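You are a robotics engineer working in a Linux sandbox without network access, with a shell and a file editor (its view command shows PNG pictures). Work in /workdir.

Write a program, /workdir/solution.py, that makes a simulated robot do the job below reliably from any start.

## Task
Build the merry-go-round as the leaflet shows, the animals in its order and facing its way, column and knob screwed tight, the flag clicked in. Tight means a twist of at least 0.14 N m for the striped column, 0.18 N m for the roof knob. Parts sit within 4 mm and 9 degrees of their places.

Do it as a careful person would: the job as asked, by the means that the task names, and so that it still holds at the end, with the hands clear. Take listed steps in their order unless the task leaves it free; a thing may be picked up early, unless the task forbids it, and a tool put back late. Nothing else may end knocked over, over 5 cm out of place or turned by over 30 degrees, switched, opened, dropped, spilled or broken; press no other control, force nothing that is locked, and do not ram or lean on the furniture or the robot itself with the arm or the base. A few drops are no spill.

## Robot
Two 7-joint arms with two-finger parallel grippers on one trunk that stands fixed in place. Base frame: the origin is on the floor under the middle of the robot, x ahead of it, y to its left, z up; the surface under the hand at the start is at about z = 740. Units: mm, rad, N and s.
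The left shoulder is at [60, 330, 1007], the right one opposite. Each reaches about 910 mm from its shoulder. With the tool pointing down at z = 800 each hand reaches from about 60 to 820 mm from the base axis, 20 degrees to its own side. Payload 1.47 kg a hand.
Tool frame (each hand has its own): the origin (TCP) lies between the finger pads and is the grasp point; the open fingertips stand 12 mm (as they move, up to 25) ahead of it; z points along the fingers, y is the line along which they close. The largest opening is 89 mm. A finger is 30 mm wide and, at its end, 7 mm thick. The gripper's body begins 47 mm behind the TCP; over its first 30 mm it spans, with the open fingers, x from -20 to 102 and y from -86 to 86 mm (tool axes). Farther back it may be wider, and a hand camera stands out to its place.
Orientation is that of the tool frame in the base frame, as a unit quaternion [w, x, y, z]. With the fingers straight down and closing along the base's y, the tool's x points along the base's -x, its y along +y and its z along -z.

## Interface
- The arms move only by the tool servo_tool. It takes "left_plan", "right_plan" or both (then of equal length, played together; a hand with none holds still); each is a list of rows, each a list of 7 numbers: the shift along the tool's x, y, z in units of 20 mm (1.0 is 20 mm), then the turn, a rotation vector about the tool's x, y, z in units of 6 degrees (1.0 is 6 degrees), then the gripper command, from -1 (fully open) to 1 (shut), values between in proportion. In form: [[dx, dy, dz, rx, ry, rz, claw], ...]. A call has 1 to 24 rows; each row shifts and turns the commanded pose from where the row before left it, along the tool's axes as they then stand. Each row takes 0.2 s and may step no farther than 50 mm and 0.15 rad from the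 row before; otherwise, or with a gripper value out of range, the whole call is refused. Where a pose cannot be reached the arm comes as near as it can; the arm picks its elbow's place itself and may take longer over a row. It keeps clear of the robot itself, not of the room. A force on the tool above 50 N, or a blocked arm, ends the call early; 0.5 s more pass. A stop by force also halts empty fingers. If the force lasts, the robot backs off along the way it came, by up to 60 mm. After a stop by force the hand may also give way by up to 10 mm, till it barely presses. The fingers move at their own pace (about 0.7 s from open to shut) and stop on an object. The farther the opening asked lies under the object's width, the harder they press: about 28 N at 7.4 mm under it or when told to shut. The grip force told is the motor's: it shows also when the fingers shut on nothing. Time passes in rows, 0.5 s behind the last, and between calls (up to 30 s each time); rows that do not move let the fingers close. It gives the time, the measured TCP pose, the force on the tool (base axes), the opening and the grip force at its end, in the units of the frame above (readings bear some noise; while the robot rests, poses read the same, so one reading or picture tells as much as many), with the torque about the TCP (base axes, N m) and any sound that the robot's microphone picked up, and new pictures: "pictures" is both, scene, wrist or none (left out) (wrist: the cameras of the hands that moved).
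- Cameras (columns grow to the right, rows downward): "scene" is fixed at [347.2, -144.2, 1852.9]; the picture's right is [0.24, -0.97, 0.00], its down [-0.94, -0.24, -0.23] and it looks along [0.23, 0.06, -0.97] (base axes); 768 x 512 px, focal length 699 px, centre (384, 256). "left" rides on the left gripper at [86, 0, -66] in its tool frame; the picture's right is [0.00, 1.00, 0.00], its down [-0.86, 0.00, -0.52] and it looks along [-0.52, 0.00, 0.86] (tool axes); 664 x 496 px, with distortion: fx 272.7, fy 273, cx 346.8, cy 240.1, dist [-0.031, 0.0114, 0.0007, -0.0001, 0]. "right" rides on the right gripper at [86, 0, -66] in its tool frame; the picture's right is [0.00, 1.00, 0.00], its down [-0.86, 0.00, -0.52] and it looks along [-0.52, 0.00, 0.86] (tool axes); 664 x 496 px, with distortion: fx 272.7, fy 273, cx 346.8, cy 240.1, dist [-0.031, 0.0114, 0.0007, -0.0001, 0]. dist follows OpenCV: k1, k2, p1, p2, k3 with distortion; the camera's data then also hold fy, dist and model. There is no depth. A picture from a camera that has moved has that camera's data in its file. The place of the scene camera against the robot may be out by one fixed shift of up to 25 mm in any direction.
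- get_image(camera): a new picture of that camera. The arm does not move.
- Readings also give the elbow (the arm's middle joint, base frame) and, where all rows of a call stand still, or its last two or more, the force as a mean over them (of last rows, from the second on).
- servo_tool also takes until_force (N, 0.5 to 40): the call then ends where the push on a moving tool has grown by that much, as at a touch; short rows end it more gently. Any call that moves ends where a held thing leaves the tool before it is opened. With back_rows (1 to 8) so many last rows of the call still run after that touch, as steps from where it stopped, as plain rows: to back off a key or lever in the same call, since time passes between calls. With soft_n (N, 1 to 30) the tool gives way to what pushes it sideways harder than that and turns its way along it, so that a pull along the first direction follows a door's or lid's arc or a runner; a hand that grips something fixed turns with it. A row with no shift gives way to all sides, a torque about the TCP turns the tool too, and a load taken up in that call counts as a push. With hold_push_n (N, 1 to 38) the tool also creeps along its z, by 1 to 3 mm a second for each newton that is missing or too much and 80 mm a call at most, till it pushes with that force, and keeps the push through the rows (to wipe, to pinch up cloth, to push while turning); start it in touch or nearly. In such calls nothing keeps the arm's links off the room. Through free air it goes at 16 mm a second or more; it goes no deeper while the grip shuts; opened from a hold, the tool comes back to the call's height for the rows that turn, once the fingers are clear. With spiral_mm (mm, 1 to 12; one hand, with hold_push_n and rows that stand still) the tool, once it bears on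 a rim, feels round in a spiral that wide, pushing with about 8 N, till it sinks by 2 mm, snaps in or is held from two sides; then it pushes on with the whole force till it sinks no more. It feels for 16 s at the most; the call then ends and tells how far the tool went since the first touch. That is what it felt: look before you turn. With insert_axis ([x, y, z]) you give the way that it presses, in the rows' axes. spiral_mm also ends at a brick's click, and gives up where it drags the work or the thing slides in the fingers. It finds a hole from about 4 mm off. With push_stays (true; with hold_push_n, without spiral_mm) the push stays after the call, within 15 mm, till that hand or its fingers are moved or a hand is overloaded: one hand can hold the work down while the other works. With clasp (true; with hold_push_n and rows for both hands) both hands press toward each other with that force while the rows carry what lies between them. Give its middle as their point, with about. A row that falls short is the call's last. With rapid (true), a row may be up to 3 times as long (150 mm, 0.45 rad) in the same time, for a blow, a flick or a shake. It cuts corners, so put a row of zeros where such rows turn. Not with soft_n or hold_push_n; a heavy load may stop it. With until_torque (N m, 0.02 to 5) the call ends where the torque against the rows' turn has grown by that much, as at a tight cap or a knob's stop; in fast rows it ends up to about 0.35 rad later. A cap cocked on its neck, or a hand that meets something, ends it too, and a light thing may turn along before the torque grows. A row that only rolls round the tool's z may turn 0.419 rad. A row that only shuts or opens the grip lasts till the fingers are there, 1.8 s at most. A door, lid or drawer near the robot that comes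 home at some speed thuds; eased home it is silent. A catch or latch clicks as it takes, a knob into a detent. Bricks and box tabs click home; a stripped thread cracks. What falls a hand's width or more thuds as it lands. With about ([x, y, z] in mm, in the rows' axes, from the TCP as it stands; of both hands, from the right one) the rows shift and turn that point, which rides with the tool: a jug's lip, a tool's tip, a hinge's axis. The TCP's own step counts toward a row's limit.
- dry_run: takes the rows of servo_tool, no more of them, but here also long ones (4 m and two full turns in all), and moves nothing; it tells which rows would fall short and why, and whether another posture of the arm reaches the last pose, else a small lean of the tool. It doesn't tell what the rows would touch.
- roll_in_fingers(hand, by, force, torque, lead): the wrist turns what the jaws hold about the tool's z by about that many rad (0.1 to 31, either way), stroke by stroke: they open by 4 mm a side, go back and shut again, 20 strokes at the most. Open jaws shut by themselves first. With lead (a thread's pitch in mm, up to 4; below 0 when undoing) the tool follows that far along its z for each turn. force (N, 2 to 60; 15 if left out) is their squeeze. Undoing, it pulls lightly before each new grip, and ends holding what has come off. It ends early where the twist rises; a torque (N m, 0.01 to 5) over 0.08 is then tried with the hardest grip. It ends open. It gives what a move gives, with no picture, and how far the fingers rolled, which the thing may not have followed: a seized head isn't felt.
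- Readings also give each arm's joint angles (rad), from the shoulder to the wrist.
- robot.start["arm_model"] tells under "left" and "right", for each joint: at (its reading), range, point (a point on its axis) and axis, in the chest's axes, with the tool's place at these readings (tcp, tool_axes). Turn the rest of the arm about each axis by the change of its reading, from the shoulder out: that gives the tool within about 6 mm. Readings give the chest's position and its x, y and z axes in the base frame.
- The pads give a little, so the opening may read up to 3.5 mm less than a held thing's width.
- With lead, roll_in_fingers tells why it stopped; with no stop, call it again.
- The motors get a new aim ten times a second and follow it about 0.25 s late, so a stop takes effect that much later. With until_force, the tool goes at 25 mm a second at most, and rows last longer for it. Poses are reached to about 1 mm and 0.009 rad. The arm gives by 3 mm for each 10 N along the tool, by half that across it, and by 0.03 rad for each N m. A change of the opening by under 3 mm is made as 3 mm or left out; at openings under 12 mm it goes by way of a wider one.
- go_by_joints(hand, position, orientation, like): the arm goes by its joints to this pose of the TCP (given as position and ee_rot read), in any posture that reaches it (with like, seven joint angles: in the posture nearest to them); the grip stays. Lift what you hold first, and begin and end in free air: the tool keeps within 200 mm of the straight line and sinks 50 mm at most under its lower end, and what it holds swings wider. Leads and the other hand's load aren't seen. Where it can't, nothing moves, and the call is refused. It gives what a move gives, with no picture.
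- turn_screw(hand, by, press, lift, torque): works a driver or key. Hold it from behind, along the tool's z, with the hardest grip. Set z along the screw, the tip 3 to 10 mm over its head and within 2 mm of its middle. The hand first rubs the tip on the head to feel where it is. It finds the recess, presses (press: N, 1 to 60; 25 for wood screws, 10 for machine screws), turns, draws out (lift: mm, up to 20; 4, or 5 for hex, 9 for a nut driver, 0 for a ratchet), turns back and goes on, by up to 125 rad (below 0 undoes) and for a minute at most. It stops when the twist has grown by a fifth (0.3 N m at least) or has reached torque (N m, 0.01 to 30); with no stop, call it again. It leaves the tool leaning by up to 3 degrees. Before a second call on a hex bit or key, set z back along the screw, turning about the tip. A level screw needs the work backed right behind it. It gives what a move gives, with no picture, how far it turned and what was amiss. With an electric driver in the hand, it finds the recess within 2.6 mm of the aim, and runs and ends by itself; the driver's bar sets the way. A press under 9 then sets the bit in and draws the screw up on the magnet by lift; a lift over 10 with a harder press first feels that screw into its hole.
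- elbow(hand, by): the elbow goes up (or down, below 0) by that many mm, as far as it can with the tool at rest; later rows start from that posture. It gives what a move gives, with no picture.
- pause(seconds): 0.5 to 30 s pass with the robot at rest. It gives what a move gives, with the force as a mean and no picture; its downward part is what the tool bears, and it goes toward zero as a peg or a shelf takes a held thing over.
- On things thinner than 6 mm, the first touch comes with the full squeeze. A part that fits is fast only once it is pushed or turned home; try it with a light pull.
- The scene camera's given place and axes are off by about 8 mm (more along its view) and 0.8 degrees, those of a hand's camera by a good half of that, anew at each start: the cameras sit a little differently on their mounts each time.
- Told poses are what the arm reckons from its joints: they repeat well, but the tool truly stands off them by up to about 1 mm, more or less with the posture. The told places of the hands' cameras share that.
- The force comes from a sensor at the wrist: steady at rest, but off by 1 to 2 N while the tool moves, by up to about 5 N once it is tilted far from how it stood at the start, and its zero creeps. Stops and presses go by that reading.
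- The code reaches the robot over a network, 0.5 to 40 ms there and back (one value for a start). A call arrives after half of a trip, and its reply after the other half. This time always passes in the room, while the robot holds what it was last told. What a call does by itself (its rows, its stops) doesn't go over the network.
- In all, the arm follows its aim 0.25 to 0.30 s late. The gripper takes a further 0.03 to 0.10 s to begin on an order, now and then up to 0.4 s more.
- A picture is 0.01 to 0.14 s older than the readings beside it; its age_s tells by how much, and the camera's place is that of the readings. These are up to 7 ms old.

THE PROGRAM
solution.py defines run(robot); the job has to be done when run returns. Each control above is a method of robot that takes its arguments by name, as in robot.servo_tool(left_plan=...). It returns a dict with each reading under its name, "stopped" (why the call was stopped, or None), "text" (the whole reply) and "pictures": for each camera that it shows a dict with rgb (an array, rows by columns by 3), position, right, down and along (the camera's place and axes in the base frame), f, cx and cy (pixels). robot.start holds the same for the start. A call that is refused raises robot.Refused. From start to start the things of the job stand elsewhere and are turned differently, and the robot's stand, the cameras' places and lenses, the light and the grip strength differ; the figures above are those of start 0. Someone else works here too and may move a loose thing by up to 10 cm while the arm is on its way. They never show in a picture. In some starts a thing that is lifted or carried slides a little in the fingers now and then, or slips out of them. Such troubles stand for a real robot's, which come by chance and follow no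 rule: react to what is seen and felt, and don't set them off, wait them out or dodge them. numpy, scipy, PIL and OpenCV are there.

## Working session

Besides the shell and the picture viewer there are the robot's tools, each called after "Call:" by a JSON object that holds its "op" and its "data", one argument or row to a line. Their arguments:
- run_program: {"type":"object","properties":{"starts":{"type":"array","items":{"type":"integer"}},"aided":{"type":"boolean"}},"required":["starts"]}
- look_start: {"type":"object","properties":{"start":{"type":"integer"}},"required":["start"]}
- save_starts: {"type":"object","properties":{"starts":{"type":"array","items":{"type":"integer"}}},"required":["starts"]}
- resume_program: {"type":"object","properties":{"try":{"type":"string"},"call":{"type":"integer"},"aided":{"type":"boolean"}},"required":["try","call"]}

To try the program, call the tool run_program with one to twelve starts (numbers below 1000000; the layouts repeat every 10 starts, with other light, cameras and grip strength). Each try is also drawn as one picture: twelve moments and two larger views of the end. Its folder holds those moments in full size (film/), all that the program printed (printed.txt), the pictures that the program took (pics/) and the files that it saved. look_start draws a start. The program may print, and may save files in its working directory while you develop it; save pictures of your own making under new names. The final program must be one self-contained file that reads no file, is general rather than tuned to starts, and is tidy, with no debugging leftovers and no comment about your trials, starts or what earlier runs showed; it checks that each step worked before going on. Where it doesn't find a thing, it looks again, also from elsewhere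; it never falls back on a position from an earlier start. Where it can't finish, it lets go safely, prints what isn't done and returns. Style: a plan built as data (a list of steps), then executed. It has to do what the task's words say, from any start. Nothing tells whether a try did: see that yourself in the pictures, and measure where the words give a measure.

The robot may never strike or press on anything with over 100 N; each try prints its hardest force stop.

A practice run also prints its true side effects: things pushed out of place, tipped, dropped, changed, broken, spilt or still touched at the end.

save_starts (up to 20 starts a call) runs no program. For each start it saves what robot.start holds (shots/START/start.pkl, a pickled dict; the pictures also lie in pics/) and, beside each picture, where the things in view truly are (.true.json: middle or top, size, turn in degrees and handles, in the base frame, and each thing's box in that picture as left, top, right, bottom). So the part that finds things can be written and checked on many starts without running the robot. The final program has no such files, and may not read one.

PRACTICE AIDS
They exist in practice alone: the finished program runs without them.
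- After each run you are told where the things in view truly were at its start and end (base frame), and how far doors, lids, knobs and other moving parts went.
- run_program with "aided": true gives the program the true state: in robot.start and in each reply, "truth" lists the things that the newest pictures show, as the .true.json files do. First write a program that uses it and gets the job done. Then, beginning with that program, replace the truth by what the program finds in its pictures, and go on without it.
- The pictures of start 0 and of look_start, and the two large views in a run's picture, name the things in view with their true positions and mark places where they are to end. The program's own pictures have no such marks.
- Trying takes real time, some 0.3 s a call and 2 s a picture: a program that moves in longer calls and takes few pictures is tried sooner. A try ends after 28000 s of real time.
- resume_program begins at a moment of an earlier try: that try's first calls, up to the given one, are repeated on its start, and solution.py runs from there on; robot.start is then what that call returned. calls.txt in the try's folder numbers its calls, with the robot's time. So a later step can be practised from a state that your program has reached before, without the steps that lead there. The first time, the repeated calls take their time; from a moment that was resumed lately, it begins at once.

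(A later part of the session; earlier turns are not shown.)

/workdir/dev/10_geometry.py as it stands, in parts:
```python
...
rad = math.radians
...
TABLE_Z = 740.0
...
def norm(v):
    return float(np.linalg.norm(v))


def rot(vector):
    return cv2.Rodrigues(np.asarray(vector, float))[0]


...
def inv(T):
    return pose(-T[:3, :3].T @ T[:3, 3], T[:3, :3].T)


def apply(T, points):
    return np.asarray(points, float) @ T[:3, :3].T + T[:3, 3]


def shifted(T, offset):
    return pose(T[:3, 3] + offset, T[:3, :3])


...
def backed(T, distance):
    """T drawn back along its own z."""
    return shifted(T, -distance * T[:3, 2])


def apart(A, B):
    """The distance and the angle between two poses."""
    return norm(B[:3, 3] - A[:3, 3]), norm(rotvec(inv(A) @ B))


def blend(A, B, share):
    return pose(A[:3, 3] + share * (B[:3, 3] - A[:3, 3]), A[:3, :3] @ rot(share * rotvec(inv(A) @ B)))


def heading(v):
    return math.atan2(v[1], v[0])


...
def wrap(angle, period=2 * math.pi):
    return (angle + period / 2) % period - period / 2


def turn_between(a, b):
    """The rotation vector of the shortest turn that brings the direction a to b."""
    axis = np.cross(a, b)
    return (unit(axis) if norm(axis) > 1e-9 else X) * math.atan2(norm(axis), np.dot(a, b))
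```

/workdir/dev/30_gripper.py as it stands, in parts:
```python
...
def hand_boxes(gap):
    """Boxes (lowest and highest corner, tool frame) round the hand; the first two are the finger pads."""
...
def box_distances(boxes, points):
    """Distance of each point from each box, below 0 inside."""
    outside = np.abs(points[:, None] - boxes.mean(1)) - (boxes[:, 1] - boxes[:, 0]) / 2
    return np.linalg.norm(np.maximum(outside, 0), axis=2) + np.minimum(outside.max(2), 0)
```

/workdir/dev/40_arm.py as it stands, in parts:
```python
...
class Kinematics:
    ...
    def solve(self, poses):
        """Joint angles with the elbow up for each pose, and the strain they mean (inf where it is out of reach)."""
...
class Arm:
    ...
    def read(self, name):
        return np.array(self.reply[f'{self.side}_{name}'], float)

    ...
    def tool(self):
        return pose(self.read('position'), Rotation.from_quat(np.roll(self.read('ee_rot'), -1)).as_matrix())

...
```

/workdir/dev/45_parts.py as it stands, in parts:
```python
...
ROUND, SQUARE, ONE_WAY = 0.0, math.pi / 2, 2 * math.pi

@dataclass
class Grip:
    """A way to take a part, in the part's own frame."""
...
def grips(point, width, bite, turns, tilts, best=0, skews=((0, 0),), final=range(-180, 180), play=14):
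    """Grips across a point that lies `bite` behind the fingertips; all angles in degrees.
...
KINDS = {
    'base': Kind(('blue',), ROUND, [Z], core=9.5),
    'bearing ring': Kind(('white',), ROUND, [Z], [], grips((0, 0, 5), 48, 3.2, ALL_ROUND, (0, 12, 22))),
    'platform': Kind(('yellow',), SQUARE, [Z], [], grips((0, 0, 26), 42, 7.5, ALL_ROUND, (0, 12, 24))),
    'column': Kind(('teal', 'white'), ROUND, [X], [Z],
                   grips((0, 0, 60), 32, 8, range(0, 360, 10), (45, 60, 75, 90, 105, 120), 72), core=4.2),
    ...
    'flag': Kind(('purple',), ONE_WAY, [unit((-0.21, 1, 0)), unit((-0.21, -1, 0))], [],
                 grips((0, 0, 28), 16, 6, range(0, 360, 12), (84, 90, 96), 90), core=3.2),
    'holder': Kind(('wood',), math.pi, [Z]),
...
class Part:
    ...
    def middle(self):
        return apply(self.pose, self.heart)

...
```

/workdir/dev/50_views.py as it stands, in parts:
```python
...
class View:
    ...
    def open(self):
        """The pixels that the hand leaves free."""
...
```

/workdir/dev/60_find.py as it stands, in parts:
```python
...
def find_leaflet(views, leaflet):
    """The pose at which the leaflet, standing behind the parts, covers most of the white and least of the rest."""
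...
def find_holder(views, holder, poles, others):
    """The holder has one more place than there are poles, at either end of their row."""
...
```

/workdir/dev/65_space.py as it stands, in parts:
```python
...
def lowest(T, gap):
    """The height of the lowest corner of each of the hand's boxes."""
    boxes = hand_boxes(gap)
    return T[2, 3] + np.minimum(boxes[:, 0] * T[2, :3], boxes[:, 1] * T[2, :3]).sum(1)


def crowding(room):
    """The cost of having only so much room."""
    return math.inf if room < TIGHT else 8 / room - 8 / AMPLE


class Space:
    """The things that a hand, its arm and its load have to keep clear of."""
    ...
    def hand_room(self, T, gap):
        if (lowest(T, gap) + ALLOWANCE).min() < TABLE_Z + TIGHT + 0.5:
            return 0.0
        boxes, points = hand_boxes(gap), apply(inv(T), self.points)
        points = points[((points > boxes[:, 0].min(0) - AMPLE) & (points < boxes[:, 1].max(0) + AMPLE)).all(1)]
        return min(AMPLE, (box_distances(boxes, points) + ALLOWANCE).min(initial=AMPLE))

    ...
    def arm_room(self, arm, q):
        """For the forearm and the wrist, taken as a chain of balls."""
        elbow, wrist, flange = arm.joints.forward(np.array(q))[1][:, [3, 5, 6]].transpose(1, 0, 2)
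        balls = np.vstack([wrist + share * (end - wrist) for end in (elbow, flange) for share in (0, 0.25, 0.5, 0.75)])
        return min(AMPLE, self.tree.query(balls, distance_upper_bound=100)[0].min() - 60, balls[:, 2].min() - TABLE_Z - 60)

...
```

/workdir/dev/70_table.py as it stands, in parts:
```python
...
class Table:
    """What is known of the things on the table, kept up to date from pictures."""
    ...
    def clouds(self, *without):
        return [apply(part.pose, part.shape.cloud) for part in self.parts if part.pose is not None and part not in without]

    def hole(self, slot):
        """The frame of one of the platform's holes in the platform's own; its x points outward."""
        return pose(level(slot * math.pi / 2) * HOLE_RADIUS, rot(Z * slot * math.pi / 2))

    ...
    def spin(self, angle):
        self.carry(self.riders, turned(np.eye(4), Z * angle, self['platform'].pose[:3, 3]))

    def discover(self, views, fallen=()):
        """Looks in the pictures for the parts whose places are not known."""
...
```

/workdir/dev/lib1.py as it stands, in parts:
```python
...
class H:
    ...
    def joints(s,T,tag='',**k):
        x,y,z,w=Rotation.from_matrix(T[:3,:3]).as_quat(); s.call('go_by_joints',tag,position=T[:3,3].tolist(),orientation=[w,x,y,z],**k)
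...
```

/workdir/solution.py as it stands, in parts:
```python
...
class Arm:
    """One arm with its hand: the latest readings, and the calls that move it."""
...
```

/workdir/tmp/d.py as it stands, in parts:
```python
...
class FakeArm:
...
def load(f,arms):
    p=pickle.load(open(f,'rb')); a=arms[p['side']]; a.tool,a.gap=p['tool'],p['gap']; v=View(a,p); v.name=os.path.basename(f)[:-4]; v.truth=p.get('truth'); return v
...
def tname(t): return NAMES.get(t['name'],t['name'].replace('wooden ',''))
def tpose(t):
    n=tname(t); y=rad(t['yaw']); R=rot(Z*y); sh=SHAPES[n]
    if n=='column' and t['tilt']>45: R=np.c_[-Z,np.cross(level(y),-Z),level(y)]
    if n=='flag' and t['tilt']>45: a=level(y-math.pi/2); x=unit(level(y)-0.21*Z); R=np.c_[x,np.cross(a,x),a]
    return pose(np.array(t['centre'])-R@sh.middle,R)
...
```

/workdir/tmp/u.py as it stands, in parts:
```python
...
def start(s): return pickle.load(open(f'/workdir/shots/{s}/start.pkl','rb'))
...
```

```bash
cd /workdir; cat dev/dbg.py dev/y.sh tmp/d.py tmp/t5.py tmp/pk.py; ls runs | tail -30; ls runs/026_start20 | head -80
```

```text
import pickle
def log(*a):
    with open('log.txt','a') as f: print(*a,file=f)
def truth(r,name): return [t for t in r.get('truth',[]) if name in t['name']]
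def extra(l): return ' | '.join(x.split('; the commanded pose')[0] for x in l['text'].split('\n') if not x.startswith(('left_','right_','chest','time','pictures','truth')) and 'joints allow' not in x)
def say(a,tag=''):
    log(tag,a.side[0],'t',a.reply['time'],a.read('position').tolist(),'F',a.read('contact_force').tolist(),'M',a.read('torque').tolist(),'gap',a.gap,extra(a.reply))
def snap(a,name):
    r=a.robot.get_image(camera=a.side); p=r['pictures'][a.side]
    pickle.dump(dict(p,tool=a.tool,gap=a.gap,side=a.side,truth=r.get('truth')),open(name+'.pkl','wb')); return r
#!/bin/bash
# experiment build on final-style modules: y.sh 10 30 40 <<E
cd /workdir; for n in "$@"; do cat dev/${n}_*.py; done > solution.py; cat dev/dbg.py - >> solution.py
# dev harness for offline vision work
import pickle,glob,sys,time,os,types
for f in sorted(glob.glob('/workdir/dev/[0-9][0-9]_*.py')):
    if int(os.path.basename(f)[:2])<=int(os.environ.get('UPTO',69)): exec(compile(open(f).read(),f,'exec'))
class FakeArm:
    def __init__(s,side): s.side=side; s.mount=np.eye(4); s.gain=None; s.load=None
def load(f,arms):
    p=pickle.load(open(f,'rb')); a=arms[p['side']]; a.tool,a.gap=p['tool'],p['gap']; v=View(a,p); v.name=os.path.basename(f)[:-4]; v.truth=p.get('truth'); return v
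NAMES={'merry-go-round base':'base','round platform':'platform','square pole':'pole','striped roof':'roof','striped column':'column','roof knob':'knob','peg flag':'flag'}
def tname(t): return NAMES.get(t['name'],t['name'].replace('wooden ',''))
def tpose(t):
    n=tname(t); y=rad(t['yaw']); R=rot(Z*y); sh=SHAPES[n]
    if n=='column' and t['tilt']>45: R=np.c_[-Z,np.cross(level(y),-Z),level(y)]
    if n=='flag' and t['tilt']>45: a=level(y-math.pi/2); x=unit(level(y)-0.21*Z); R=np.c_[x,np.cross(a,x),a]
    return pose(np.array(t['centre'])-R@sh.middle,R)
def overlay(v,items,size=None,box=None,k=2):
    im=np.clip(v.rgb[...,::-1],0,255).astype(np.uint8); E=[Edges(v,p,T,[]) for p,T in items]; uv=np.vstack([e.pixels for e in E]+[np.zeros((0,2))])
    if size and len(uv):
        lo,hi=uv.min(0),uv.max(0); c=(lo+hi)/2; k=size/((hi-lo).max()+16); A=np.array([[k,0,size/2-k*c[0]],[0,k,size/2-k*c[1]]]); out=(size,size)
    elif size: return np.zeros((size,size,3),np.uint8)
    else: A=np.array([[k,0,0],[0,k,0.]]); out=(int(664*k),int(340*k))
    im=cv2.warpAffine(im,A,out,flags=cv2.INTER_CUBIC)
    for u in (uv*k+A[:,2]).round().astype(int): cv2.circle(im,tuple(u.tolist()),1 if size else 0,(255,255,0),-1)
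    cv2.putText(im,v.name,(3,12),0,0.4,(0,255,255)); return im
def tile(ims,cols,out='/workdir/tmp/a.png'):
    H=max(i.shape[0] for i in ims);W=max(i.shape[1] for i in ims)
    ims=[cv2.copyMakeBorder(i,0,H-i.shape[0],0,W-i.shape[1],0) for i in ims]
    while len(ims)%cols: ims.append(np.zeros_like(ims[0]))
    cv2.imwrite(out,np.vstack([np.hstack(ims[i:i+cols]) for i in range(0,len(ims),cols)]))
np.set_printoptions(suppress=True,linewidth=170)
exec(open('/workdir/tmp/d.py').read())
M=pickle.load(open('/workdir/tmp/mounts2.pkl','rb')); ims=[]
for s in map(int,sys.argv[1:]):
    t0=time.time(); arms={k:FakeArm(k) for k in('left','right')}
    for k in arms: arms[k].mount=M[s,k]
    V=[load(f,arms) for f in sorted(glob.glob(f'/workdir/runs/026_start{s}/?s[0-9].pkl'))+glob.glob(f'/workdir/runs/026_start{s}/?home.pkl')]
    tr=[(tname(t),tpose(t)) for t in {(t['name'],t['centre'][1]):t for v in V for t in v.truth}.values()]
    parts=[]; L=Part('leaflet'); L.pose,sc=find_leaflet(V,L); parts.append(L); o=[f'leaf {L.pose[:2,3].round()} {np.degrees(heading(L.pose[:,0])):.0f} {sc:.2f} {time.time()-t0:.0f}s']
    for n in ['base','platform','roof','column','elephant','rabbit','lion','crown ring','flag','bearing ring','pony','pole','knob']:
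        t1=time.time(); r=find(V,Part(n),parts,count=6); k=4 if n=='pole' else 1
        if len(r)<k: o.append(n+' MISSING')
        for T,sc in r[:k]:
            p=Part(n); p.pose=T; parts.append(p); Tt=min([T2 for m,T2 in tr if m==n],key=lambda T2:norm(T2[:3,3]-T[:3,3]))
            d=norm(apply(Tt,p.heart)[:2]-p.middle[:2]); a=np.degrees(angle_between(T[:3,2],Tt[:3,2]) if n in('column','flag') else abs(wrap(heading(T[:,0])-heading(Tt[:,0]),p.kind.period or 1e-9)))
            o.append(f'{n[:4]} {sc:.2f}'+(f' !{d:.0f}mm' if d>2 else '')+(f' !{a:.0f}deg' if a>5 else ''))
        if len(r)>k: o.append(f'({r[k][1]:.2f})')
        if time.time()-t1>5: o.append(f'[{time.time()-t1:.0f}s]')
    H=Part('holder'); H.pose,sc=find_holder(V,H,[p for p in parts if p.name=='pole'],parts); parts.append(H)
    print(s,', '.join(o),'holder',H.pose[:2,3].round(),round(sc,2),f'{time.time()-t0:.0f}s',flush=True)
    ims+=[overlay(v,[(p,p.pose) for p in parts],k=1.1) for v in V if v.name in('ls1','rhome')]
tile(ims[:4],2)
import sys,pickle,cv2,numpy as np
cols,sc=int(sys.argv[1]),float(sys.argv[2]); ims=[]
for f in sys.argv[3:]:
    im=cv2.resize(pickle.load(open(f,'rb'))['rgb'][:340,:,::-1].copy(),None,fx=sc,fy=sc,interpolation=cv2.INTER_AREA); cv2.putText(im,f[-22:-4],(4,12),0,0.4,(255,255,0)); ims.append(im)
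while len(ims)%cols: ims.append(0*ims[0])
cv2.imwrite('/workdir/tmp/a.png',np.vstack([np.hstack(ims[i:i+cols]) for i in range(0,len(ims),cols)]))
006_start5
007_start5
008_start2
009_start2
010_start2
011_start2
012_start2
013_start2
014_start2
015_start2
016_start2
017_start2
018_start2
019_start2
020_start2
021_start2
022_start2
023_start2
024_start2
025_start2
026_start20
026_start21
026_start22
026_start23
026_start24
026_start25
026_start26
026_start27
026_start28
026_start29
calls.txt
film
film.png
lc1.pkl
lc2.pkl
lc3.pkl
lc4.pkl
lc5.pkl
lelephant.pkl
lhome.pkl
log.txt
lpole.pkl
lrabbit.pkl
ls0.pkl
ls1.pkl
ls2.pkl
ls3.pkl
pics
printed.txt
rc1.pkl
rc2.pkl
rc3.pkl
rc4.pkl
rc5.pkl
rcolumn.pkl
rcrown.pkl
rflag.pkl
rhome.pkl
rknob.pkl
rs0.pkl
rs1.pkl
rs2.pkl
rs3.pkl
solution.py
```

View /workdir/start0/pics/000_scene.png

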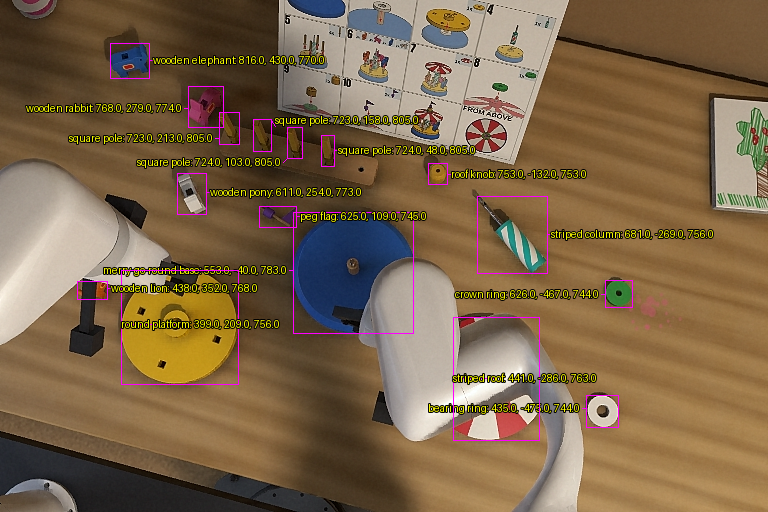

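```bash
cd /workdir; sed -n '/^def snap/,$p' runs/026_start20/solution.py; cat tmp/t3.py | head -40; tail -5 runs/026_start20/calls.txt; ls -la --time-style=full-iso runs/026_start2*/calls.txt runs/025_start2/calls.txt; python3 - <<'E'
import pickle
p=pickle.load(open('/workdir/runs/026_start20/rhome.pkl','rb')); print(p['truth'][:3])
E
ls shots | head -30
```

```text
def snap(a,name):
    r=a.robot.get_image(camera=a.side); p=r['pictures'][a.side]
    pickle.dump(dict(p,tool=a.tool,gap=a.gap,side=a.side,truth=r.get('truth')),open(name+'.pkl','wb')); return r
def run(robot):
    st=robot.start; T0={}
    for side,s in (('right',-1),('left',1)):
        a=Arm(robot,side); K=a.joints; p=st['pictures'][side]
        cam=inv(a.tool)@pose(p['position'],np.transpose([p['right'],p['down'],p['along']]))
        def go(T,name):
            q,strain=K.solve([T])
            if not np.isfinite(strain[0]): log(name,'no ik'); return
            up=shifted(a.aim,Z*max(0,1040-a.aim[2,3]))
            if np.isfinite(K.solve([up])[1][0]): a.follow([up])
            U=shifted(T,Z*max(0,1040-T[2,3])); qu,su=K.solve([U])
            if not np.isfinite(su[0]): U,qu=T,q
            path=K.sweep(a.aim,U,a.read('joint angles'),qu[0])+[T]
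            if not a.can_follow(path): log(name,'cannot'); return
            a.follow(path); r=snap(a,side[0]+name); say(a,name)
            for t in r['truth']:
                T0[t['name']]=t
        home=pose([380,s*400,1100],hand_rotation(-s*1.05,rad(55),-s*1.05))
        for k,(x,y,h,t) in enumerate([(330,170,0,30),(560,170,0,30),(560,430,0.2,30),(330,430,0.3,30)]):
            go(pose([x,s*y,1080],hand_rotation(s*h,rad(t),s*h)),f's{k}')
        def vantage(P,R,d,ang=14):
            ray=cam[:3,:3]@np.array([0,-math.sin(rad(ang)),math.cos(rad(ang))]); return pose(P-R@(cam[:3,3]+d*ray),R)
        B=np.array([t for n,t in T0.items() if 'base' in n][0]['centre']); B[2]=770; az=heading(B-K.shoulder)
        for k,(f,t,w,d) in enumerate([(0,50,0,330),(-100,20,0,290),(0,15,0,270),(100,20,0,290),(60,45,60,330),(-60,45,-60,330)]):
            go(vantage(B,hand_rotation(az+rad(f),rad(t),az+rad(w)),d),f'c{k}')
        names=['pony','lion','rabbit','elephant','pole','platform'] if s>0 else ['bearing','crown','knob','column','flag','roof ']
        for n in names:
            c=[t for m,t in T0.items() if n in m+' ' and 'holder' not in m and (n!='roof ' or 'striped' in m)]
            if not c: log('unseen',n); continue
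            P=np.array(c[0]['centre']); az=heading(P-K.shoulder)
            T=vantage(P,hand_rotation(az,rad(48 if s>0 else 25),az),290 if s>0 else 270); go(T,n.strip())
        go(home,'home')
exec(open('/workdir/tmp/d.py').read())
for s in range(20,30):
  for side in 'lr':
    arms={k:FakeArm(k) for k in('left','right')}; o=[]
    for f in sorted(glob.glob(f'/workdir/runs/026_start{s}/{side}*.pkl'),key=lambda f:'s0.' not in f):
        v=load(f,arms); h=v.hsv[v.open>0]; h=h[(h[:,1]>.48)&(h[:,1]<.68)&(h[:,0]>22)&(h[:,0]<48)]; o.append(np.median(h,0))
    o=np.array(o); print(s,side,'H',o[:,0].min().round(1),o[:,0].max().round(1),'S',o[:,1].min().round(2),o[:,1].max().round(2),'V',o[:,2].min().round(),o[:,2].max().round(),'first',o[0].round(2))
121 183.9 s servo_tool
122 184.0 s dry_run
123 189.3 s servo_tool
124 190.9 s servo_tool
125 190.9 s get_image
-rw-r--r-- 1 agent agent 5961 1970-01-01 00:00:00.000000000 +0000 runs/025_start2/calls.txt
-rw-r--r-- 1 agent agent 2590 1970-01-01 00:00:00.000000000 +0000 runs/026_start20/calls.txt
-rw-r--r-- 1 agent agent 2585 1970-01-01 00:00:00.000000000 +0000 runs/026_start21/calls.txt
-rw-r--r-- 1 agent agent 2593 1970-01-01 00:00:00.000000000 +0000 runs/026_start22/calls.txt
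-rw-r--r-- 1 agent agent 2558 1970-01-01 00:00:00.000000000 +0000 runs/026_start23/calls.txt
-rw-r--r-- 1 agent agent 2493 1970-01-01 00:00:00.000000000 +0000 runs/026_start24/calls.txt
-rw-r--r-- 1 agent agent 2460 1970-01-01 00:00:00.000000000 +0000 runs/026_start25/calls.txt
-rw-r--r-- 1 agent agent 2651 1970-01-01 00:00:00.000000000 +0000 runs/026_start26/calls.txt
-rw-r--r-- 1 agent agent 2474 1970-01-01 00:00:00.000000000 +0000 runs/026_start27/calls.txt
-rw-r--r-- 1 agent agent 2655 1970-01-01 00:00:00.000000000 +0000 runs/026_start28/calls.txt
-rw-r--r-- 1 agent agent 2770 1970-01-01 00:00:00.000000000 +0000 runs/026_start29/calls.txt
[{'name': 'merry-go-round base', 'centre': [553.0, -40.0, 783.0], 'size': [200.0, 200.0, 87.0], 'yaw': -96.0, 'tilt': 0, 'foot_top_z': [740.0, 826.0]}, {'name': 'bearing ring', 'centre': [435.0, -475.0, 744.0], 'size': [48.0, 48.0, 8.0], 'yaw': 82.0, 'tilt': 0, 'foot_top_z': [740.0, 748.0]}, {'name': 'round platform', 'centre': [399.0, 209.0, 756.0], 'size': [182.0, 182.0, 33.0], 'yaw': -96.0, 'tilt': 0, 'foot_top_z': [740.0, 773.0]}]
0
1
2
3
4
5
6
7
8
9
```

```bash
cd /workdir; cat > dev/75_choose.py <<'E'
# ---------------------------------------------------------------------------------------------------- choosing a grip

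HOVER = 85.0                # how far back from its grip the hand stops to look
CLEAR = 14.0                # how high over its entry a part is lined up


@dataclass
class Site:
    """Where a part is to be put: its pose in the frame of the part that takes it, or on the table if there is none."""
    host: Part
    seat: np.ndarray
    travel: float = 0.0
    slot: int = None

    @property
    def pose(self):
        return self.seat if self.host is None else self.host.pose @ self.seat


@dataclass
class Choice:
    cost: float = math.inf
    arm: Arm = None
    part: Part = None
    grip: Grip = None
    site: Site = None


class Ways:
    """Short straight moves of an open hand, each from a first to a last pose, and what they cost an arm."""

    def __init__(self, arm, space, moves):
        self.arm, self.space, self.moves = arm, space, moves
        q, strain = arm.joints.solve([T for first, last, _ in moves for T in (first, last)] or [arm.home])
        self.q, self.costs = q[1::2], {}
        self.strains = np.maximum(strain[:-1:2], strain[1::2]) + np.where(np.abs(q[:-1:2] - q[1::2])[:, 6] > 2, np.inf, 0)

    def cost(self, k):
        if k not in self.costs:
            first, last, gap = self.moves[k]
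            poses = [last, backed(last, 20), backed(last, 45), *(blend(last, first, share) for share in (0.3, 0.6, 1))]
            room = self.space.arm_room(self.arm, self.q[k:k + 1])
            for T in poses:
                room = min(room, self.space.hand_room(T, gap)) if room >= TIGHT else room
            self.costs[k] = self.strains[k] + crowding(room)
        return self.costs[k]


def choose(arms, table, parts, sites, failures):
    """The arm, the part, the grip and the site that go together with the least strain and the most room."""
    best, space = Choice(), Space(table.clouds())
    takes = [(part, grip) for part in parts for grip in part.kind.grips
             if (grip.final or sites[0].host is None)
             and min(lowest(part.pose @ T, grip.width).min() for T in (grip.tool, grip.pick)) > TABLE_Z + 0.5]
    for arm in arms:
        picks = Ways(arm, space, [(backed(part.pose @ grip.pick, HOVER), part.pose @ grip.pick, grip.opening)
                                  for part, grip in takes])
        usable = list(dict.fromkeys(grip for k, (_, grip) in enumerate(takes) if picks.strains[k] < math.inf))
        places = Ways(arm, space, [(shifted(site.pose @ grip.tool, Z * (site.travel + CLEAR)), site.pose @ grip.tool,
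                                    grip.width + 12) for grip in usable for site in sites])
        options = []
        for k, (part, grip) in enumerate(takes):
            if picks.strains[k] < math.inf:
                extra = grip.cost + 3 * failures.count((arm, grip)) + max(0, -arm.outward * part.middle[1] - 60) / 100
                first = usable.index(grip) * len(sites)
                options += [(extra + picks.strains[k] + places.strains[first + n], extra, k, first + n, site)
                            for n, site in enumerate(sites)]
        for bound, extra, k, n, site in sorted(options, key=lambda option: option[0]):
            if bound >= best.cost - 0.1:
                break
            if extra + picks.cost(k) < best.cost and extra + picks.cost(k) + places.cost(n) < best.cost:
                best = Choice(extra + picks.cost(k) + places.cost(n), arm, *takes[k], site)
    return best


E
sed -i 's/^@dataclass\nclass Grip/XX/' dev/45_parts.py
python3 - <<'E'
import re
p='/workdir/dev/45_parts.py'; s=open(p).read()
s=s.replace("@dataclass\nclass Grip:","@dataclass(eq=False)\nclass Grip:")
s=s.replace("grips((0, 0, 28), 16, 6, range(0, 360, 12), (84, 90, 96), 90), core=3.2)","grips((0, 0, 28), 16, 5, (72, 78, 84, 276, 282, 288), (82, 90, 98), 90), core=3.2)")
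open(p,'w').write(s)
E
cat > dev/90_plan.py <<'E'
# ---------------------------------------------------------------------------------------------------- the plan

@dataclass
class Step:
    part: str
    host: str                   # the part that takes it
    seat: float                 # how high over the host's foot its own ends up
    travel: float               # how far it slides from where it enters ...
    thread: float = 0.0         # ... and how far it is then screwed
    fasten: str = None          # the builder's method that makes it fast
    ahead: int = 0              # for an animal, how many poles it rides ahead of the pony


PLAN = [
    Step('bearing ring', 'base', seat=32, travel=54),
    Step('platform', 'base', seat=40, travel=46),
    Step('column', 'base', seat=75, travel=6.5, thread=5, fasten='screw_column'),
    *(Step('pole', 'platform', seat=2.5, travel=13.5) for _ in range(4)),
    *(Step(animal, 'pole', seat=26.5, travel=71, ahead=k) for k, animal in enumerate(('pony', 'elephant', 'rabbit', 'lion'))),
    Step('roof', 'column', seat=90, travel=63),
    Step('crown ring', 'column', seat=136, travel=17),
    Step('knob', 'column', seat=144, travel=2, thread=7, fasten='screw_knob'),
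    Step('flag', 'knob', seat=15, travel=11, fasten='click'),
]
E
cat > tmp/p1.py <<'E'
import os; os.environ['UPTO']='79'
exec(open('/workdir/tmp/d.py').read())
exec(open('/workdir/dev/90_plan.py').read().split('def run')[0])
def layout(s):
    tr={}
    for f in glob.glob(f'/workdir/runs/026_start{s}/?s[0-9].pkl'):
        for t in pickle.load(open(f,'rb'))['truth']: tr[t['name'],t['centre'][1]]=t
    tab=Table([tname(t) for t in tr.values()]+['holder','leaflet'])
    for p,t in zip(tab.parts,tr.values()): p.pose=tpose(t)
    hp=pickle.load(open('/workdir/tmp/fixed.pkl','rb'))[s]; tab['holder'].pose,tab['leaflet'].pose=hp
    tab['base'].built=True
    R=types.SimpleNamespace(start=pickle.load(open(f'/workdir/shots/{s%10}/start.pkl','rb')))
    return tab,[Arm(R,'right'),Arm(R,'left')]
def sites(tab,step):
    lift=pose((0,0,step.seat+step.thread)); kind=KINDS[step.part]
    if step.part=='pole':
        free=set(range(4))-{p.slot for p in tab.all('pole',True)}
        return [Site(tab['platform'],tab.hole(k)@lift@pose(rotation=rot(Z*j*SQUARE)),step.travel,k) for k in free for j in range(4)]
    if step.host=='pole':
        return [Site(p,lift@pose(rotation=rot(Z*SQUARE)),step.travel,p.slot) for p in tab.all('pole',True) if not step.ahead or p.slot==(tab['pony'].slot+step.ahead)%4]
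    return [Site(tab[step.host],lift@pose(rotation=rot(Z*rad(a))),step.travel) for a in range(0,360,20)]
if __name__=='__main__':
  for s in map(int,sys.argv[1:]):
    tab,arms=layout(s); o=[]; t0=time.time()
    for step in PLAN:
        t1=time.time(); c=choose(arms,tab,tab.all(step.part,False),sites(tab,step),[]); tag=''
        if c.cost>5 and step.host in('pole','platform'):
            c0=c.cost; alts=[]
            for a in (45,-45,90,-90,180):
                tab.spin(rad(a)); alts.append((choose(arms,tab,tab.all(step.part,False),sites(tab,step),[]).cost+1.5+abs(a)/180,a)); tab.spin(-rad(a))
            if min(alts)[0]<c0: tab.spin(rad(min(alts)[1])); c=choose(arms,tab,tab.all(step.part,False),sites(tab,step),[]); tag=f'<{c0:.1f} spin{min(alts)[1]}>'
        if c.cost==math.inf:
            o.append(step.part[:4]+' NONE'); p=tab.all(step.part,False)[0]; site=sites(tab,step)[0]
        else:
            p,site=c.part,c.site; g=c.grip; tilt=np.degrees(math.acos(-g.tool[2,2]))*(1 if g.tool[2,0]>=0 else -1)
            o.append(f"{step.part[:4]}{tag} {c.arm.side[0]}{tilt:.0f}{'s' if apart(g.tool,g.pick)[1]>.01 else ''} {c.cost:.1f}"+(f'[{time.time()-t1:.0f}s]' if time.time()-t1>4 else ''))
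        p.pose=shifted(site.pose,-Z*step.thread); p.built=True; p.slot=site.slot
        if p.name=='pole': p.pose=tab['platform'].pose@tab.hole(p.slot)@pose((0,0,step.seat))
    print(s,', '.join(o),f'{time.time()-t0:.0f}s',flush=True)
E
cat > tmp/t5.py <<'E'
import os; os.environ['UPTO']='74'
exec(open('/workdir/tmp/d.py').read())
M=pickle.load(open('/workdir/tmp/mounts2.pkl','rb')); ims=[]
F=pickle.load(open('/workdir/tmp/fixed.pkl','rb')) if os.path.exists('/workdir/tmp/fixed.pkl') else {}
for s in map(int,sys.argv[1:]):
    t0=time.time(); arms={k:FakeArm(k) for k in('left','right')}
    for k in arms: arms[k].mount=M[s,k]
    V=[load(f,arms) for f in sorted(glob.glob(f'/workdir/runs/026_start{s}/?s[0-9].pkl'))+glob.glob(f'/workdir/runs/026_start{s}/?home.pkl')]
    tr=[(tname(t),tpose(t)) for t in {(t['name'],t['centre'][1]):t for v in V for t in v.truth}.values()]
    tab=Table(['leaflet','base','platform','roof','column','elephant','rabbit','lion','crown ring','flag','bearing ring','pony']+['pole']*4+['knob','holder'])
    tab['leaflet'].pose,sc=find_leaflet(V,tab['leaflet']); tab.discover(V); o=[]
    tab['holder'].pose,sc=find_holder(V,tab['holder'],tab.all('pole',False),tab.parts)
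    for p in tab.parts[1:-1]:
        n=p.name
        if p.pose is None: o.append(n+' MISSING'); continue
        T=p.pose; Tt=min([T2 for m,T2 in tr if m==n],key=lambda T2:norm(T2[:3,3]-T[:3,3]))
        d=norm(apply(Tt,p.heart)[:2]-p.middle[:2]); a=np.degrees(norm(turn_between(T[:3,2],Tt[:3,2])) if n in('column','flag') else abs(wrap(heading(T[:,0])-heading(Tt[:,0]),p.kind.period or 1e-9)))
        if d>2 or a>5: o.append(f'{n[:4]} !{d:.0f}mm {a:.0f}deg')
    print(s,', '.join(o),f'{time.time()-t0:.0f}s',flush=True); F[s]=(tab['holder'].pose,tab['leaflet'].pose)
pickle.dump(F,open('/workdir/tmp/fixed.pkl','wb'))
E
export OMP_NUM_THREADS=1; timeout 570 python3 tmp/t5.py 20 21 22 23 24 25 26 27 28 29
```

```text
20  35s
21  34s
22  36s
23  36s
24  37s
25 pole !1mm 41deg, pole !0mm 5deg 30s
26 pole !1mm 9deg 37s
27  36s
28  31s
29  36s
```

```bash
cd /workdir; export OMP_NUM_THREADS=1; (timeout 560 python3 tmp/p1.py 20 21 22 23 24 > tmp/o1 2>&1 &  timeout 560 python3 tmp/p1.py 25 26 27 28 29 > tmp/o2 2>&1; wait); cat tmp/o1 tmp/o2
```

```text
20 bear r0 1.2[5s], plat l0 1.0[4s], colu r75 0.9, pole l25 1.1, pole r25 1.2, pole l25 1.3, pole l25 1.7, pony NONE, elep NONE, rabb NONE, lion NONE, roof r0 0.6, crow r0 0.7, knob NONE, flag NONE 43s
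21 bear r0 1.2[6s], plat l0 0.8, colu NONE, pole l25 1.1, pole l25 1.3, pole l25 1.4, pole<5.5 spin-45> l25 1.5, pony NONE, elep NONE, rabb NONE, lion NONE, roof r0 0.6, crow r0 0.8, knob r0 1.1, flag l90 2.9 37s
22 bear r0 1.3[6s], plat l0 0.8, colu r90 1.9, pole l25 1.1, pole l25 1.3, pole l25 1.5, pole l25 1.8, pony NONE, elep NONE, rabb NONE, lion NONE, roof r0 0.6, crow r0 0.8, knob r0 1.0, flag NONE 41s
23 bear r0 1.2[6s], plat l0 0.8, colu r60 0.9, pole l25 1.1, pole l25 1.2, pole l25 1.5, pole l25 2.1, pony NONE, elep NONE, rabb NONE, lion NONE, roof r0 0.5, crow r0 0.7, knob r0 1.4, flag NONE 47s
24 bear r0 1.2[6s], plat l0 0.8, colu r60 0.9, pole l25 1.1, pole l25 1.2, pole l25 1.4, pole l0 1.5, pony NONE, elep NONE, rabb NONE, lion NONE, roof r0 0.5, crow r0 0.7, knob r0 0.7, flag r90 2.7 54s
25 bear r0 2.0, plat l0 0.8, colu r75 1.4, pole l25 1.1, pole l25 1.2, pole l25 1.4, pole l25 1.6, pony NONE, elep NONE, rabb NONE, lion NONE, roof r0 0.6, crow r12 1.1, knob r0 0.7, flag NONE 42s
26 bear r12 1.6, plat l0 0.9, colu NONE, pole l25 1.1, pole l25 1.4, pole l25 1.5, pole l25 1.7, pony NONE, elep NONE, rabb NONE, lion NONE, roof r0 0.5, crow r0 1.3, knob r0 0.7, flag r90 4.2 44s
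27 bear r12 1.5[5s], plat r0 0.9, colu r60 0.8, pole l25 1.1, pole r25 1.3, pole l25 1.5, pole r40 3.3, pony NONE, elep NONE, rabb NONE, lion NONE, roof r0 0.6, crow NONE, knob r0 0.9, flag l90 1.9 27s
28 bear r12 1.5, plat l0 0.8, colu r60 0.8, pole l25 1.1, pole l25 1.3, pole l25 1.5, pole l25 1.7, pony NONE, elep NONE, rabb NONE, lion NONE, roof r0 0.5, crow r0 0.7, knob r0 1.0, flag NONE 45s
29 bear r12 1.5, plat l0 0.8, colu r60 1.8, pole l25 1.2, pole l25 1.4, pole l25 1.5, pole l25 1.7, pony NONE, elep NONE, rabb NONE, lion NONE, roof r0 0.6, crow r0 0.9, knob r0 0.7, flag l90 2.6 33s
```

```bash
cd /workdir; export OMP_NUM_THREADS=1; cat > tmp/p2.py <<'E'
exec(open('/workdir/tmp/p1.py').read().split("if __name__")[0])
def worst(space,T,gap):
    d=box_distances(hand_boxes(gap),apply(inv(T),space.points))+ALLOWANCE; i,j=np.unravel_index(d.argmin(),d.shape); return f'{d.min():.1f}(b{j} {space.points[i].round().astype(int)})'
def why(tab,arms,name,mx=12):
    p=tab[name]; space=Space(tab.clouds()); print(name,p.middle.round(),'dir',p.pose[:3,2].round(2),p.pose[:3,0].round(2),[round(norm((p.middle-a.joints.shoulder)[:2])) for a in arms]); n=0
    for g in sorted(p.kind.grips,key=lambda g:g.cost):
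        low=min(lowest(p.pose@T,g.width).min() for T in (g.tool,g.pick))-TABLE_Z
        if low<-3: continue
        T=p.pose@g.pick; st=[a.joints.solve([T,backed(T,HOVER)])[1].round(1) for a in arms]
        if all(np.isinf(s_).all() for s_ in st): continue
        print('  ',np.round(g.tool[:3,2],2),f'cost {g.cost:.1f} low {low:.1f}',*st,worst(space,T,g.opening)); n+=1
        if n>=mx: break
if __name__=='__main__':
  tab,arms=layout(20); why(tab,arms,'pony',8); why(tab,arms,'knob',3); why(tab,arms,'flag')
  tab,arms=layout(21); why(tab,arms,'column',6)
  tab,arms=layout(26); why(tab,arms,'column',6)
  tab,arms=layout(27); why(tab,arms,'crown ring',4)
  tab,arms=layout(22); why(tab,arms,'flag')
  tab,arms=layout(20); B=tab['base'].pose
  tab['platform'].pose=B@pose((0,0,40)); tab['column'].pose=B@pose((0,0,75))
  for k,p in enumerate(tab.all('pole',False)): p.pose=tab['platform'].pose@tab.hole(k)@pose((0,0,2.5))
  space=Space(tab.clouds())
  for g in KINDS['pony'].grips[::9]:
    T=p.pose@pose((0,0,26.5),rot(Z*SQUARE))@g.tool; print(np.round(g.tool[:3,2],2),np.round(g.tool[:3,0],2),*[worst(space,shifted(T,Z*h),32) for h in (0,25,50)])
  print(B[:3,3],p.pose[:3,3])
E
python3 tmp/p2.py
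```

```text
pony [611. 254. 773.] dir [0. 0. 1.] [-0.77 -0.64  0.  ] [803, 556]
   [ 0.42  0.   -0.91] cost 0.0 low 13.8 [inf inf] [0.9 0.9] 11.1(b0 [608 265 780])
   [-0.42  0.   -0.91] cost 0.0 low 13.8 [0.2 0. ] [0.2 0.1] 5.4(b11 [591 247 806])
   [ 0.21  0.   -0.98] cost 0.2 low 16.5 [inf inf] [0.8 0.8] 11.1(b0 [608 265 780])
   [-0.21  0.   -0.98] cost 0.2 low 16.5 [inf inf] [0. 0.] 7.1(b4 [605 236 795])
   [ 0.59  0.   -0.81] cost 0.3 low 12.1 [inf inf] [ 1. inf] 10.8(b4 [625 278 776])
   [-0.59  0.   -0.81] cost 0.3 low 12.1 [0. 0.] [0.7 0.5] 5.7(b11 [591 247 806])
   [ 0.  0. -1.] cost 0.8 low 19.5 [inf inf] [0.6 0.6] 8.0(b5 [604 235 796])
   [ 0.  0. -1.] cost 0.8 low 19.5 [inf inf] [0. 0.] 8.0(b4 [604 235 796])
knob [ 753. -132.  753.] dir [0. 0. 1.] [ 0.17 -0.98  0.  ] [721, 833]
   [ 0.25  0.07 -0.97] cost 0.4 low 0.9 [0.8 1.2] [inf inf] 10.9(b1 [ 766 -125  746])
   [ 0.22  0.13 -0.97] cost 0.4 low 0.9 [0.2 0.2] [inf inf] 10.8(b1 [ 764 -123  746])
   [ 0.18  0.18 -0.97] cost 0.4 low 0.9 [0.1 0.1] [inf inf] 10.9(b1 [ 760 -119  746])
flag [624. 105. 745.] dir [-0.31 -0.95  0.  ] [ 0.93 -0.3  -0.21] [712, 607]
   [ 0.1  -0.99 -0.  ] cost 0.0 low 1.0 [inf inf] [0.1 0.1] 5.6(b1 [623  94 744])
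   [ 0.21 -0.98 -0.  ] cost 0.0 low 2.5 [1.4 1.9] [0.1 0.1] 5.8(b1 [623  94 744])
   [ 0.31 -0.95 -0.  ] cost 0.0 low 0.9 [1.2 1.2] [0.1 0.1] 6.1(b1 [623  94 744])
   [ 0.1  -0.98 -0.14] cost 0.1 low -1.1 [0.9 0.9] [0.1 0.1] 5.8(b1 [623  94 744])
   [ 0.1  -0.98  0.14] cost 0.1 low -1.1 [inf inf] [0.2 0.2] 5.2(b1 [623  94 744])
   [ 0.21 -0.97 -0.14] cost 0.1 low 0.4 [0.9 0.9] [0.1 0.1] 6.1(b1 [623  94 744])
   [ 0.21 -0.97  0.14] cost 0.1 low 0.4 [inf inf] [0.2 0.2] 5.9(b1 [623  94 744])
   [ 0.31 -0.94 -0.14] cost 0.1 low -1.2 [0.9 0.9] [0.1 0.1] 6.5(b1 [623  94 744])
   [ 0.31 -0.94  0.14] cost 0.1 low -1.2 [inf inf] [0.2 0.2] 7.2(b1 [623  94 744])
column [ 841. -305.  756.] dir [-0.37 -0.93  0.  ] [-0. -0. -1.] [781, 1006]
   [ 0.95  0.17 -0.26] cost 0.0 low 0.4 [0.8 0.4] [inf inf] 10.9(b0 [ 821 -312  753])
   [ 0.91  0.33 -0.26] cost 0.0 low -2.9 [0.2 0.2] [inf inf] 10.9(b1 [ 854 -312  762])
   [ 0.85  0.15 -0.5 ] cost 0.2 low -2.4 [0.4 0.2] [inf inf] 10.9(b1 [ 852 -318  759])
   [ 0.94  0.34 -0.  ] cost 0.5 low 0.6 [0.6 0.5] [inf inf] 10.9(b1 [ 854 -312  762])
   [ 0.87  0.5  -0.  ] cost 0.5 low -2.4 [0.6 0.6] [inf inf] 10.9(b1 [ 851 -315  765])
column [ 796. -467.  756.] dir [0.98 0.17 0.  ] [-0. -0. -1.] [749, 1085]
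   [0.97 0.   0.26] cost 1.7 low 4.3 [0.2 0.1] [inf inf] 10.9(b0 [ 816 -480  756])
   [0.95 0.17 0.26] cost 1.7 low 0.4 [1.1 0.4] [inf inf] 10.9(b1 [ 807 -449  759])
   [ 0.91 -0.33  0.26] cost 1.7 low -2.9 [0.1 0. ] [inf inf] 10.9(b0 [ 801 -482  762])
   [ 0.95 -0.17  0.26] cost 1.7 low 0.4 [0.1 0. ] [inf inf] 10.9(b1 [ 807 -449  753])
   [0.87 0.   0.5 ] cost 3.7 low 1.3 [0. 0.] [inf inf] 10.9(b0 [ 798 -483  756])
   [0.85 0.15 0.5 ] cost 3.7 low -2.4 [0.1 0.1] [inf inf] 10.9(b0 [ 804 -482  753])
crown ring [ 830. -412.  744.] dir [0. 0. 1.] [ 0.1  -0.99  0.  ] [774, 1069]
   [ 0.1   0.18 -0.98] cost 0.2 low 0.9 [inf 1.1] [inf inf] 11.0(b1 [ 839 -393  745])
   [ 0.05  0.2  -0.98] cost 0.2 low 0.9 [inf 0.8] [inf inf] 11.0(b1 [ 833 -391  745])
   [ 0.    0.21 -0.98] cost 0.2 low 0.9 [inf 0.9] [inf inf] 11.0(b1 [ 828 -391  745])
   [ 0.32  0.19 -0.93] cost 0.8 low -0.1 [inf 0.3] [inf inf] 11.0(b0 [ 813 -424  745])
flag [ 605. -254.  745.] dir [-0.99 -0.14  0.  ] [ 0.14 -0.97 -0.21] [551, 799]
[-0.42  0.   -0.91] [ 0.91  0.   -0.42] -1.6(b9 [548 -55 886]) 1.1(b7 [538 -45 901]) 9.3(b9 [553 -44 933])
[-0.21  0.   -0.98] [ 0.98  0.   -0.21] -7.7(b9 [540 -50 892]) -0.1(b7 [537 -38 901]) 0.4(b9 [550 -42 937])
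[ 0.  0. -1.] [1. 0. 0.] -8.0(b9 [537 -38 895]) -2.0(b9 [550 -39 967]) -2.0(b9 [550 -39 967])
[ 0.21  0.   -0.98] [0.98 0.   0.21] -7.7(b9 [543 -27 892]) -0.4(b9 [551 -37 913]) -0.5(b9 [551 -37 937])
[ 0.42  0.   -0.91] [0.91 0.   0.42] -1.6(b9 [552 -24 886]) 1.1(b7 [539 -32 901]) 9.8(b9 [551 -37 934])
[ 0.59  0.   -0.81] [0.81 0.   0.59] 4.3(b7 [541 -30 874]) 4.5(b7 [541 -30 898]) 15.0(b1 [493 -29 875])
[ 0.42 -0.   -0.91] [-0.91  0.   -0.42] -1.6(b8 [552 -24 886]) 1.1(b6 [539 -32 901]) 9.8(b8 [551 -37 934])
[ 0.21 -0.   -0.98] [-0.98  0.   -0.21] -7.7(b8 [543 -27 892]) -0.4(b8 [551 -37 913]) -0.5(b8 [551 -37 937])
[ 0.  0. -1.] [-1.  0.  0.] -8.0(b8 [537 -38 895]) -2.0(b8 [550 -39 967]) -2.0(b8 [550 -39 967])
[-0.21  0.   -0.98] [-0.98  0.    0.21] -7.7(b8 [540 -50 892]) -0.1(b6 [537 -38 901]) 0.4(b8 [550 -42 937])
[-0.42  0.   -0.91] [-0.91  0.    0.42] -1.6(b8 [548 -55 886]) 1.1(b6 [538 -45 901]) 9.3(b8 [553 -44 933])
[-0.59  0.   -0.81] [-0.81  0.    0.59] 4.3(b6 [539 -47 874]) 4.5(b6 [539 -47 898]) 15.0(b1 [483 -30 895])
[553. -40. 740.] [487.36155491 -33.10112142 782.5       ]
```

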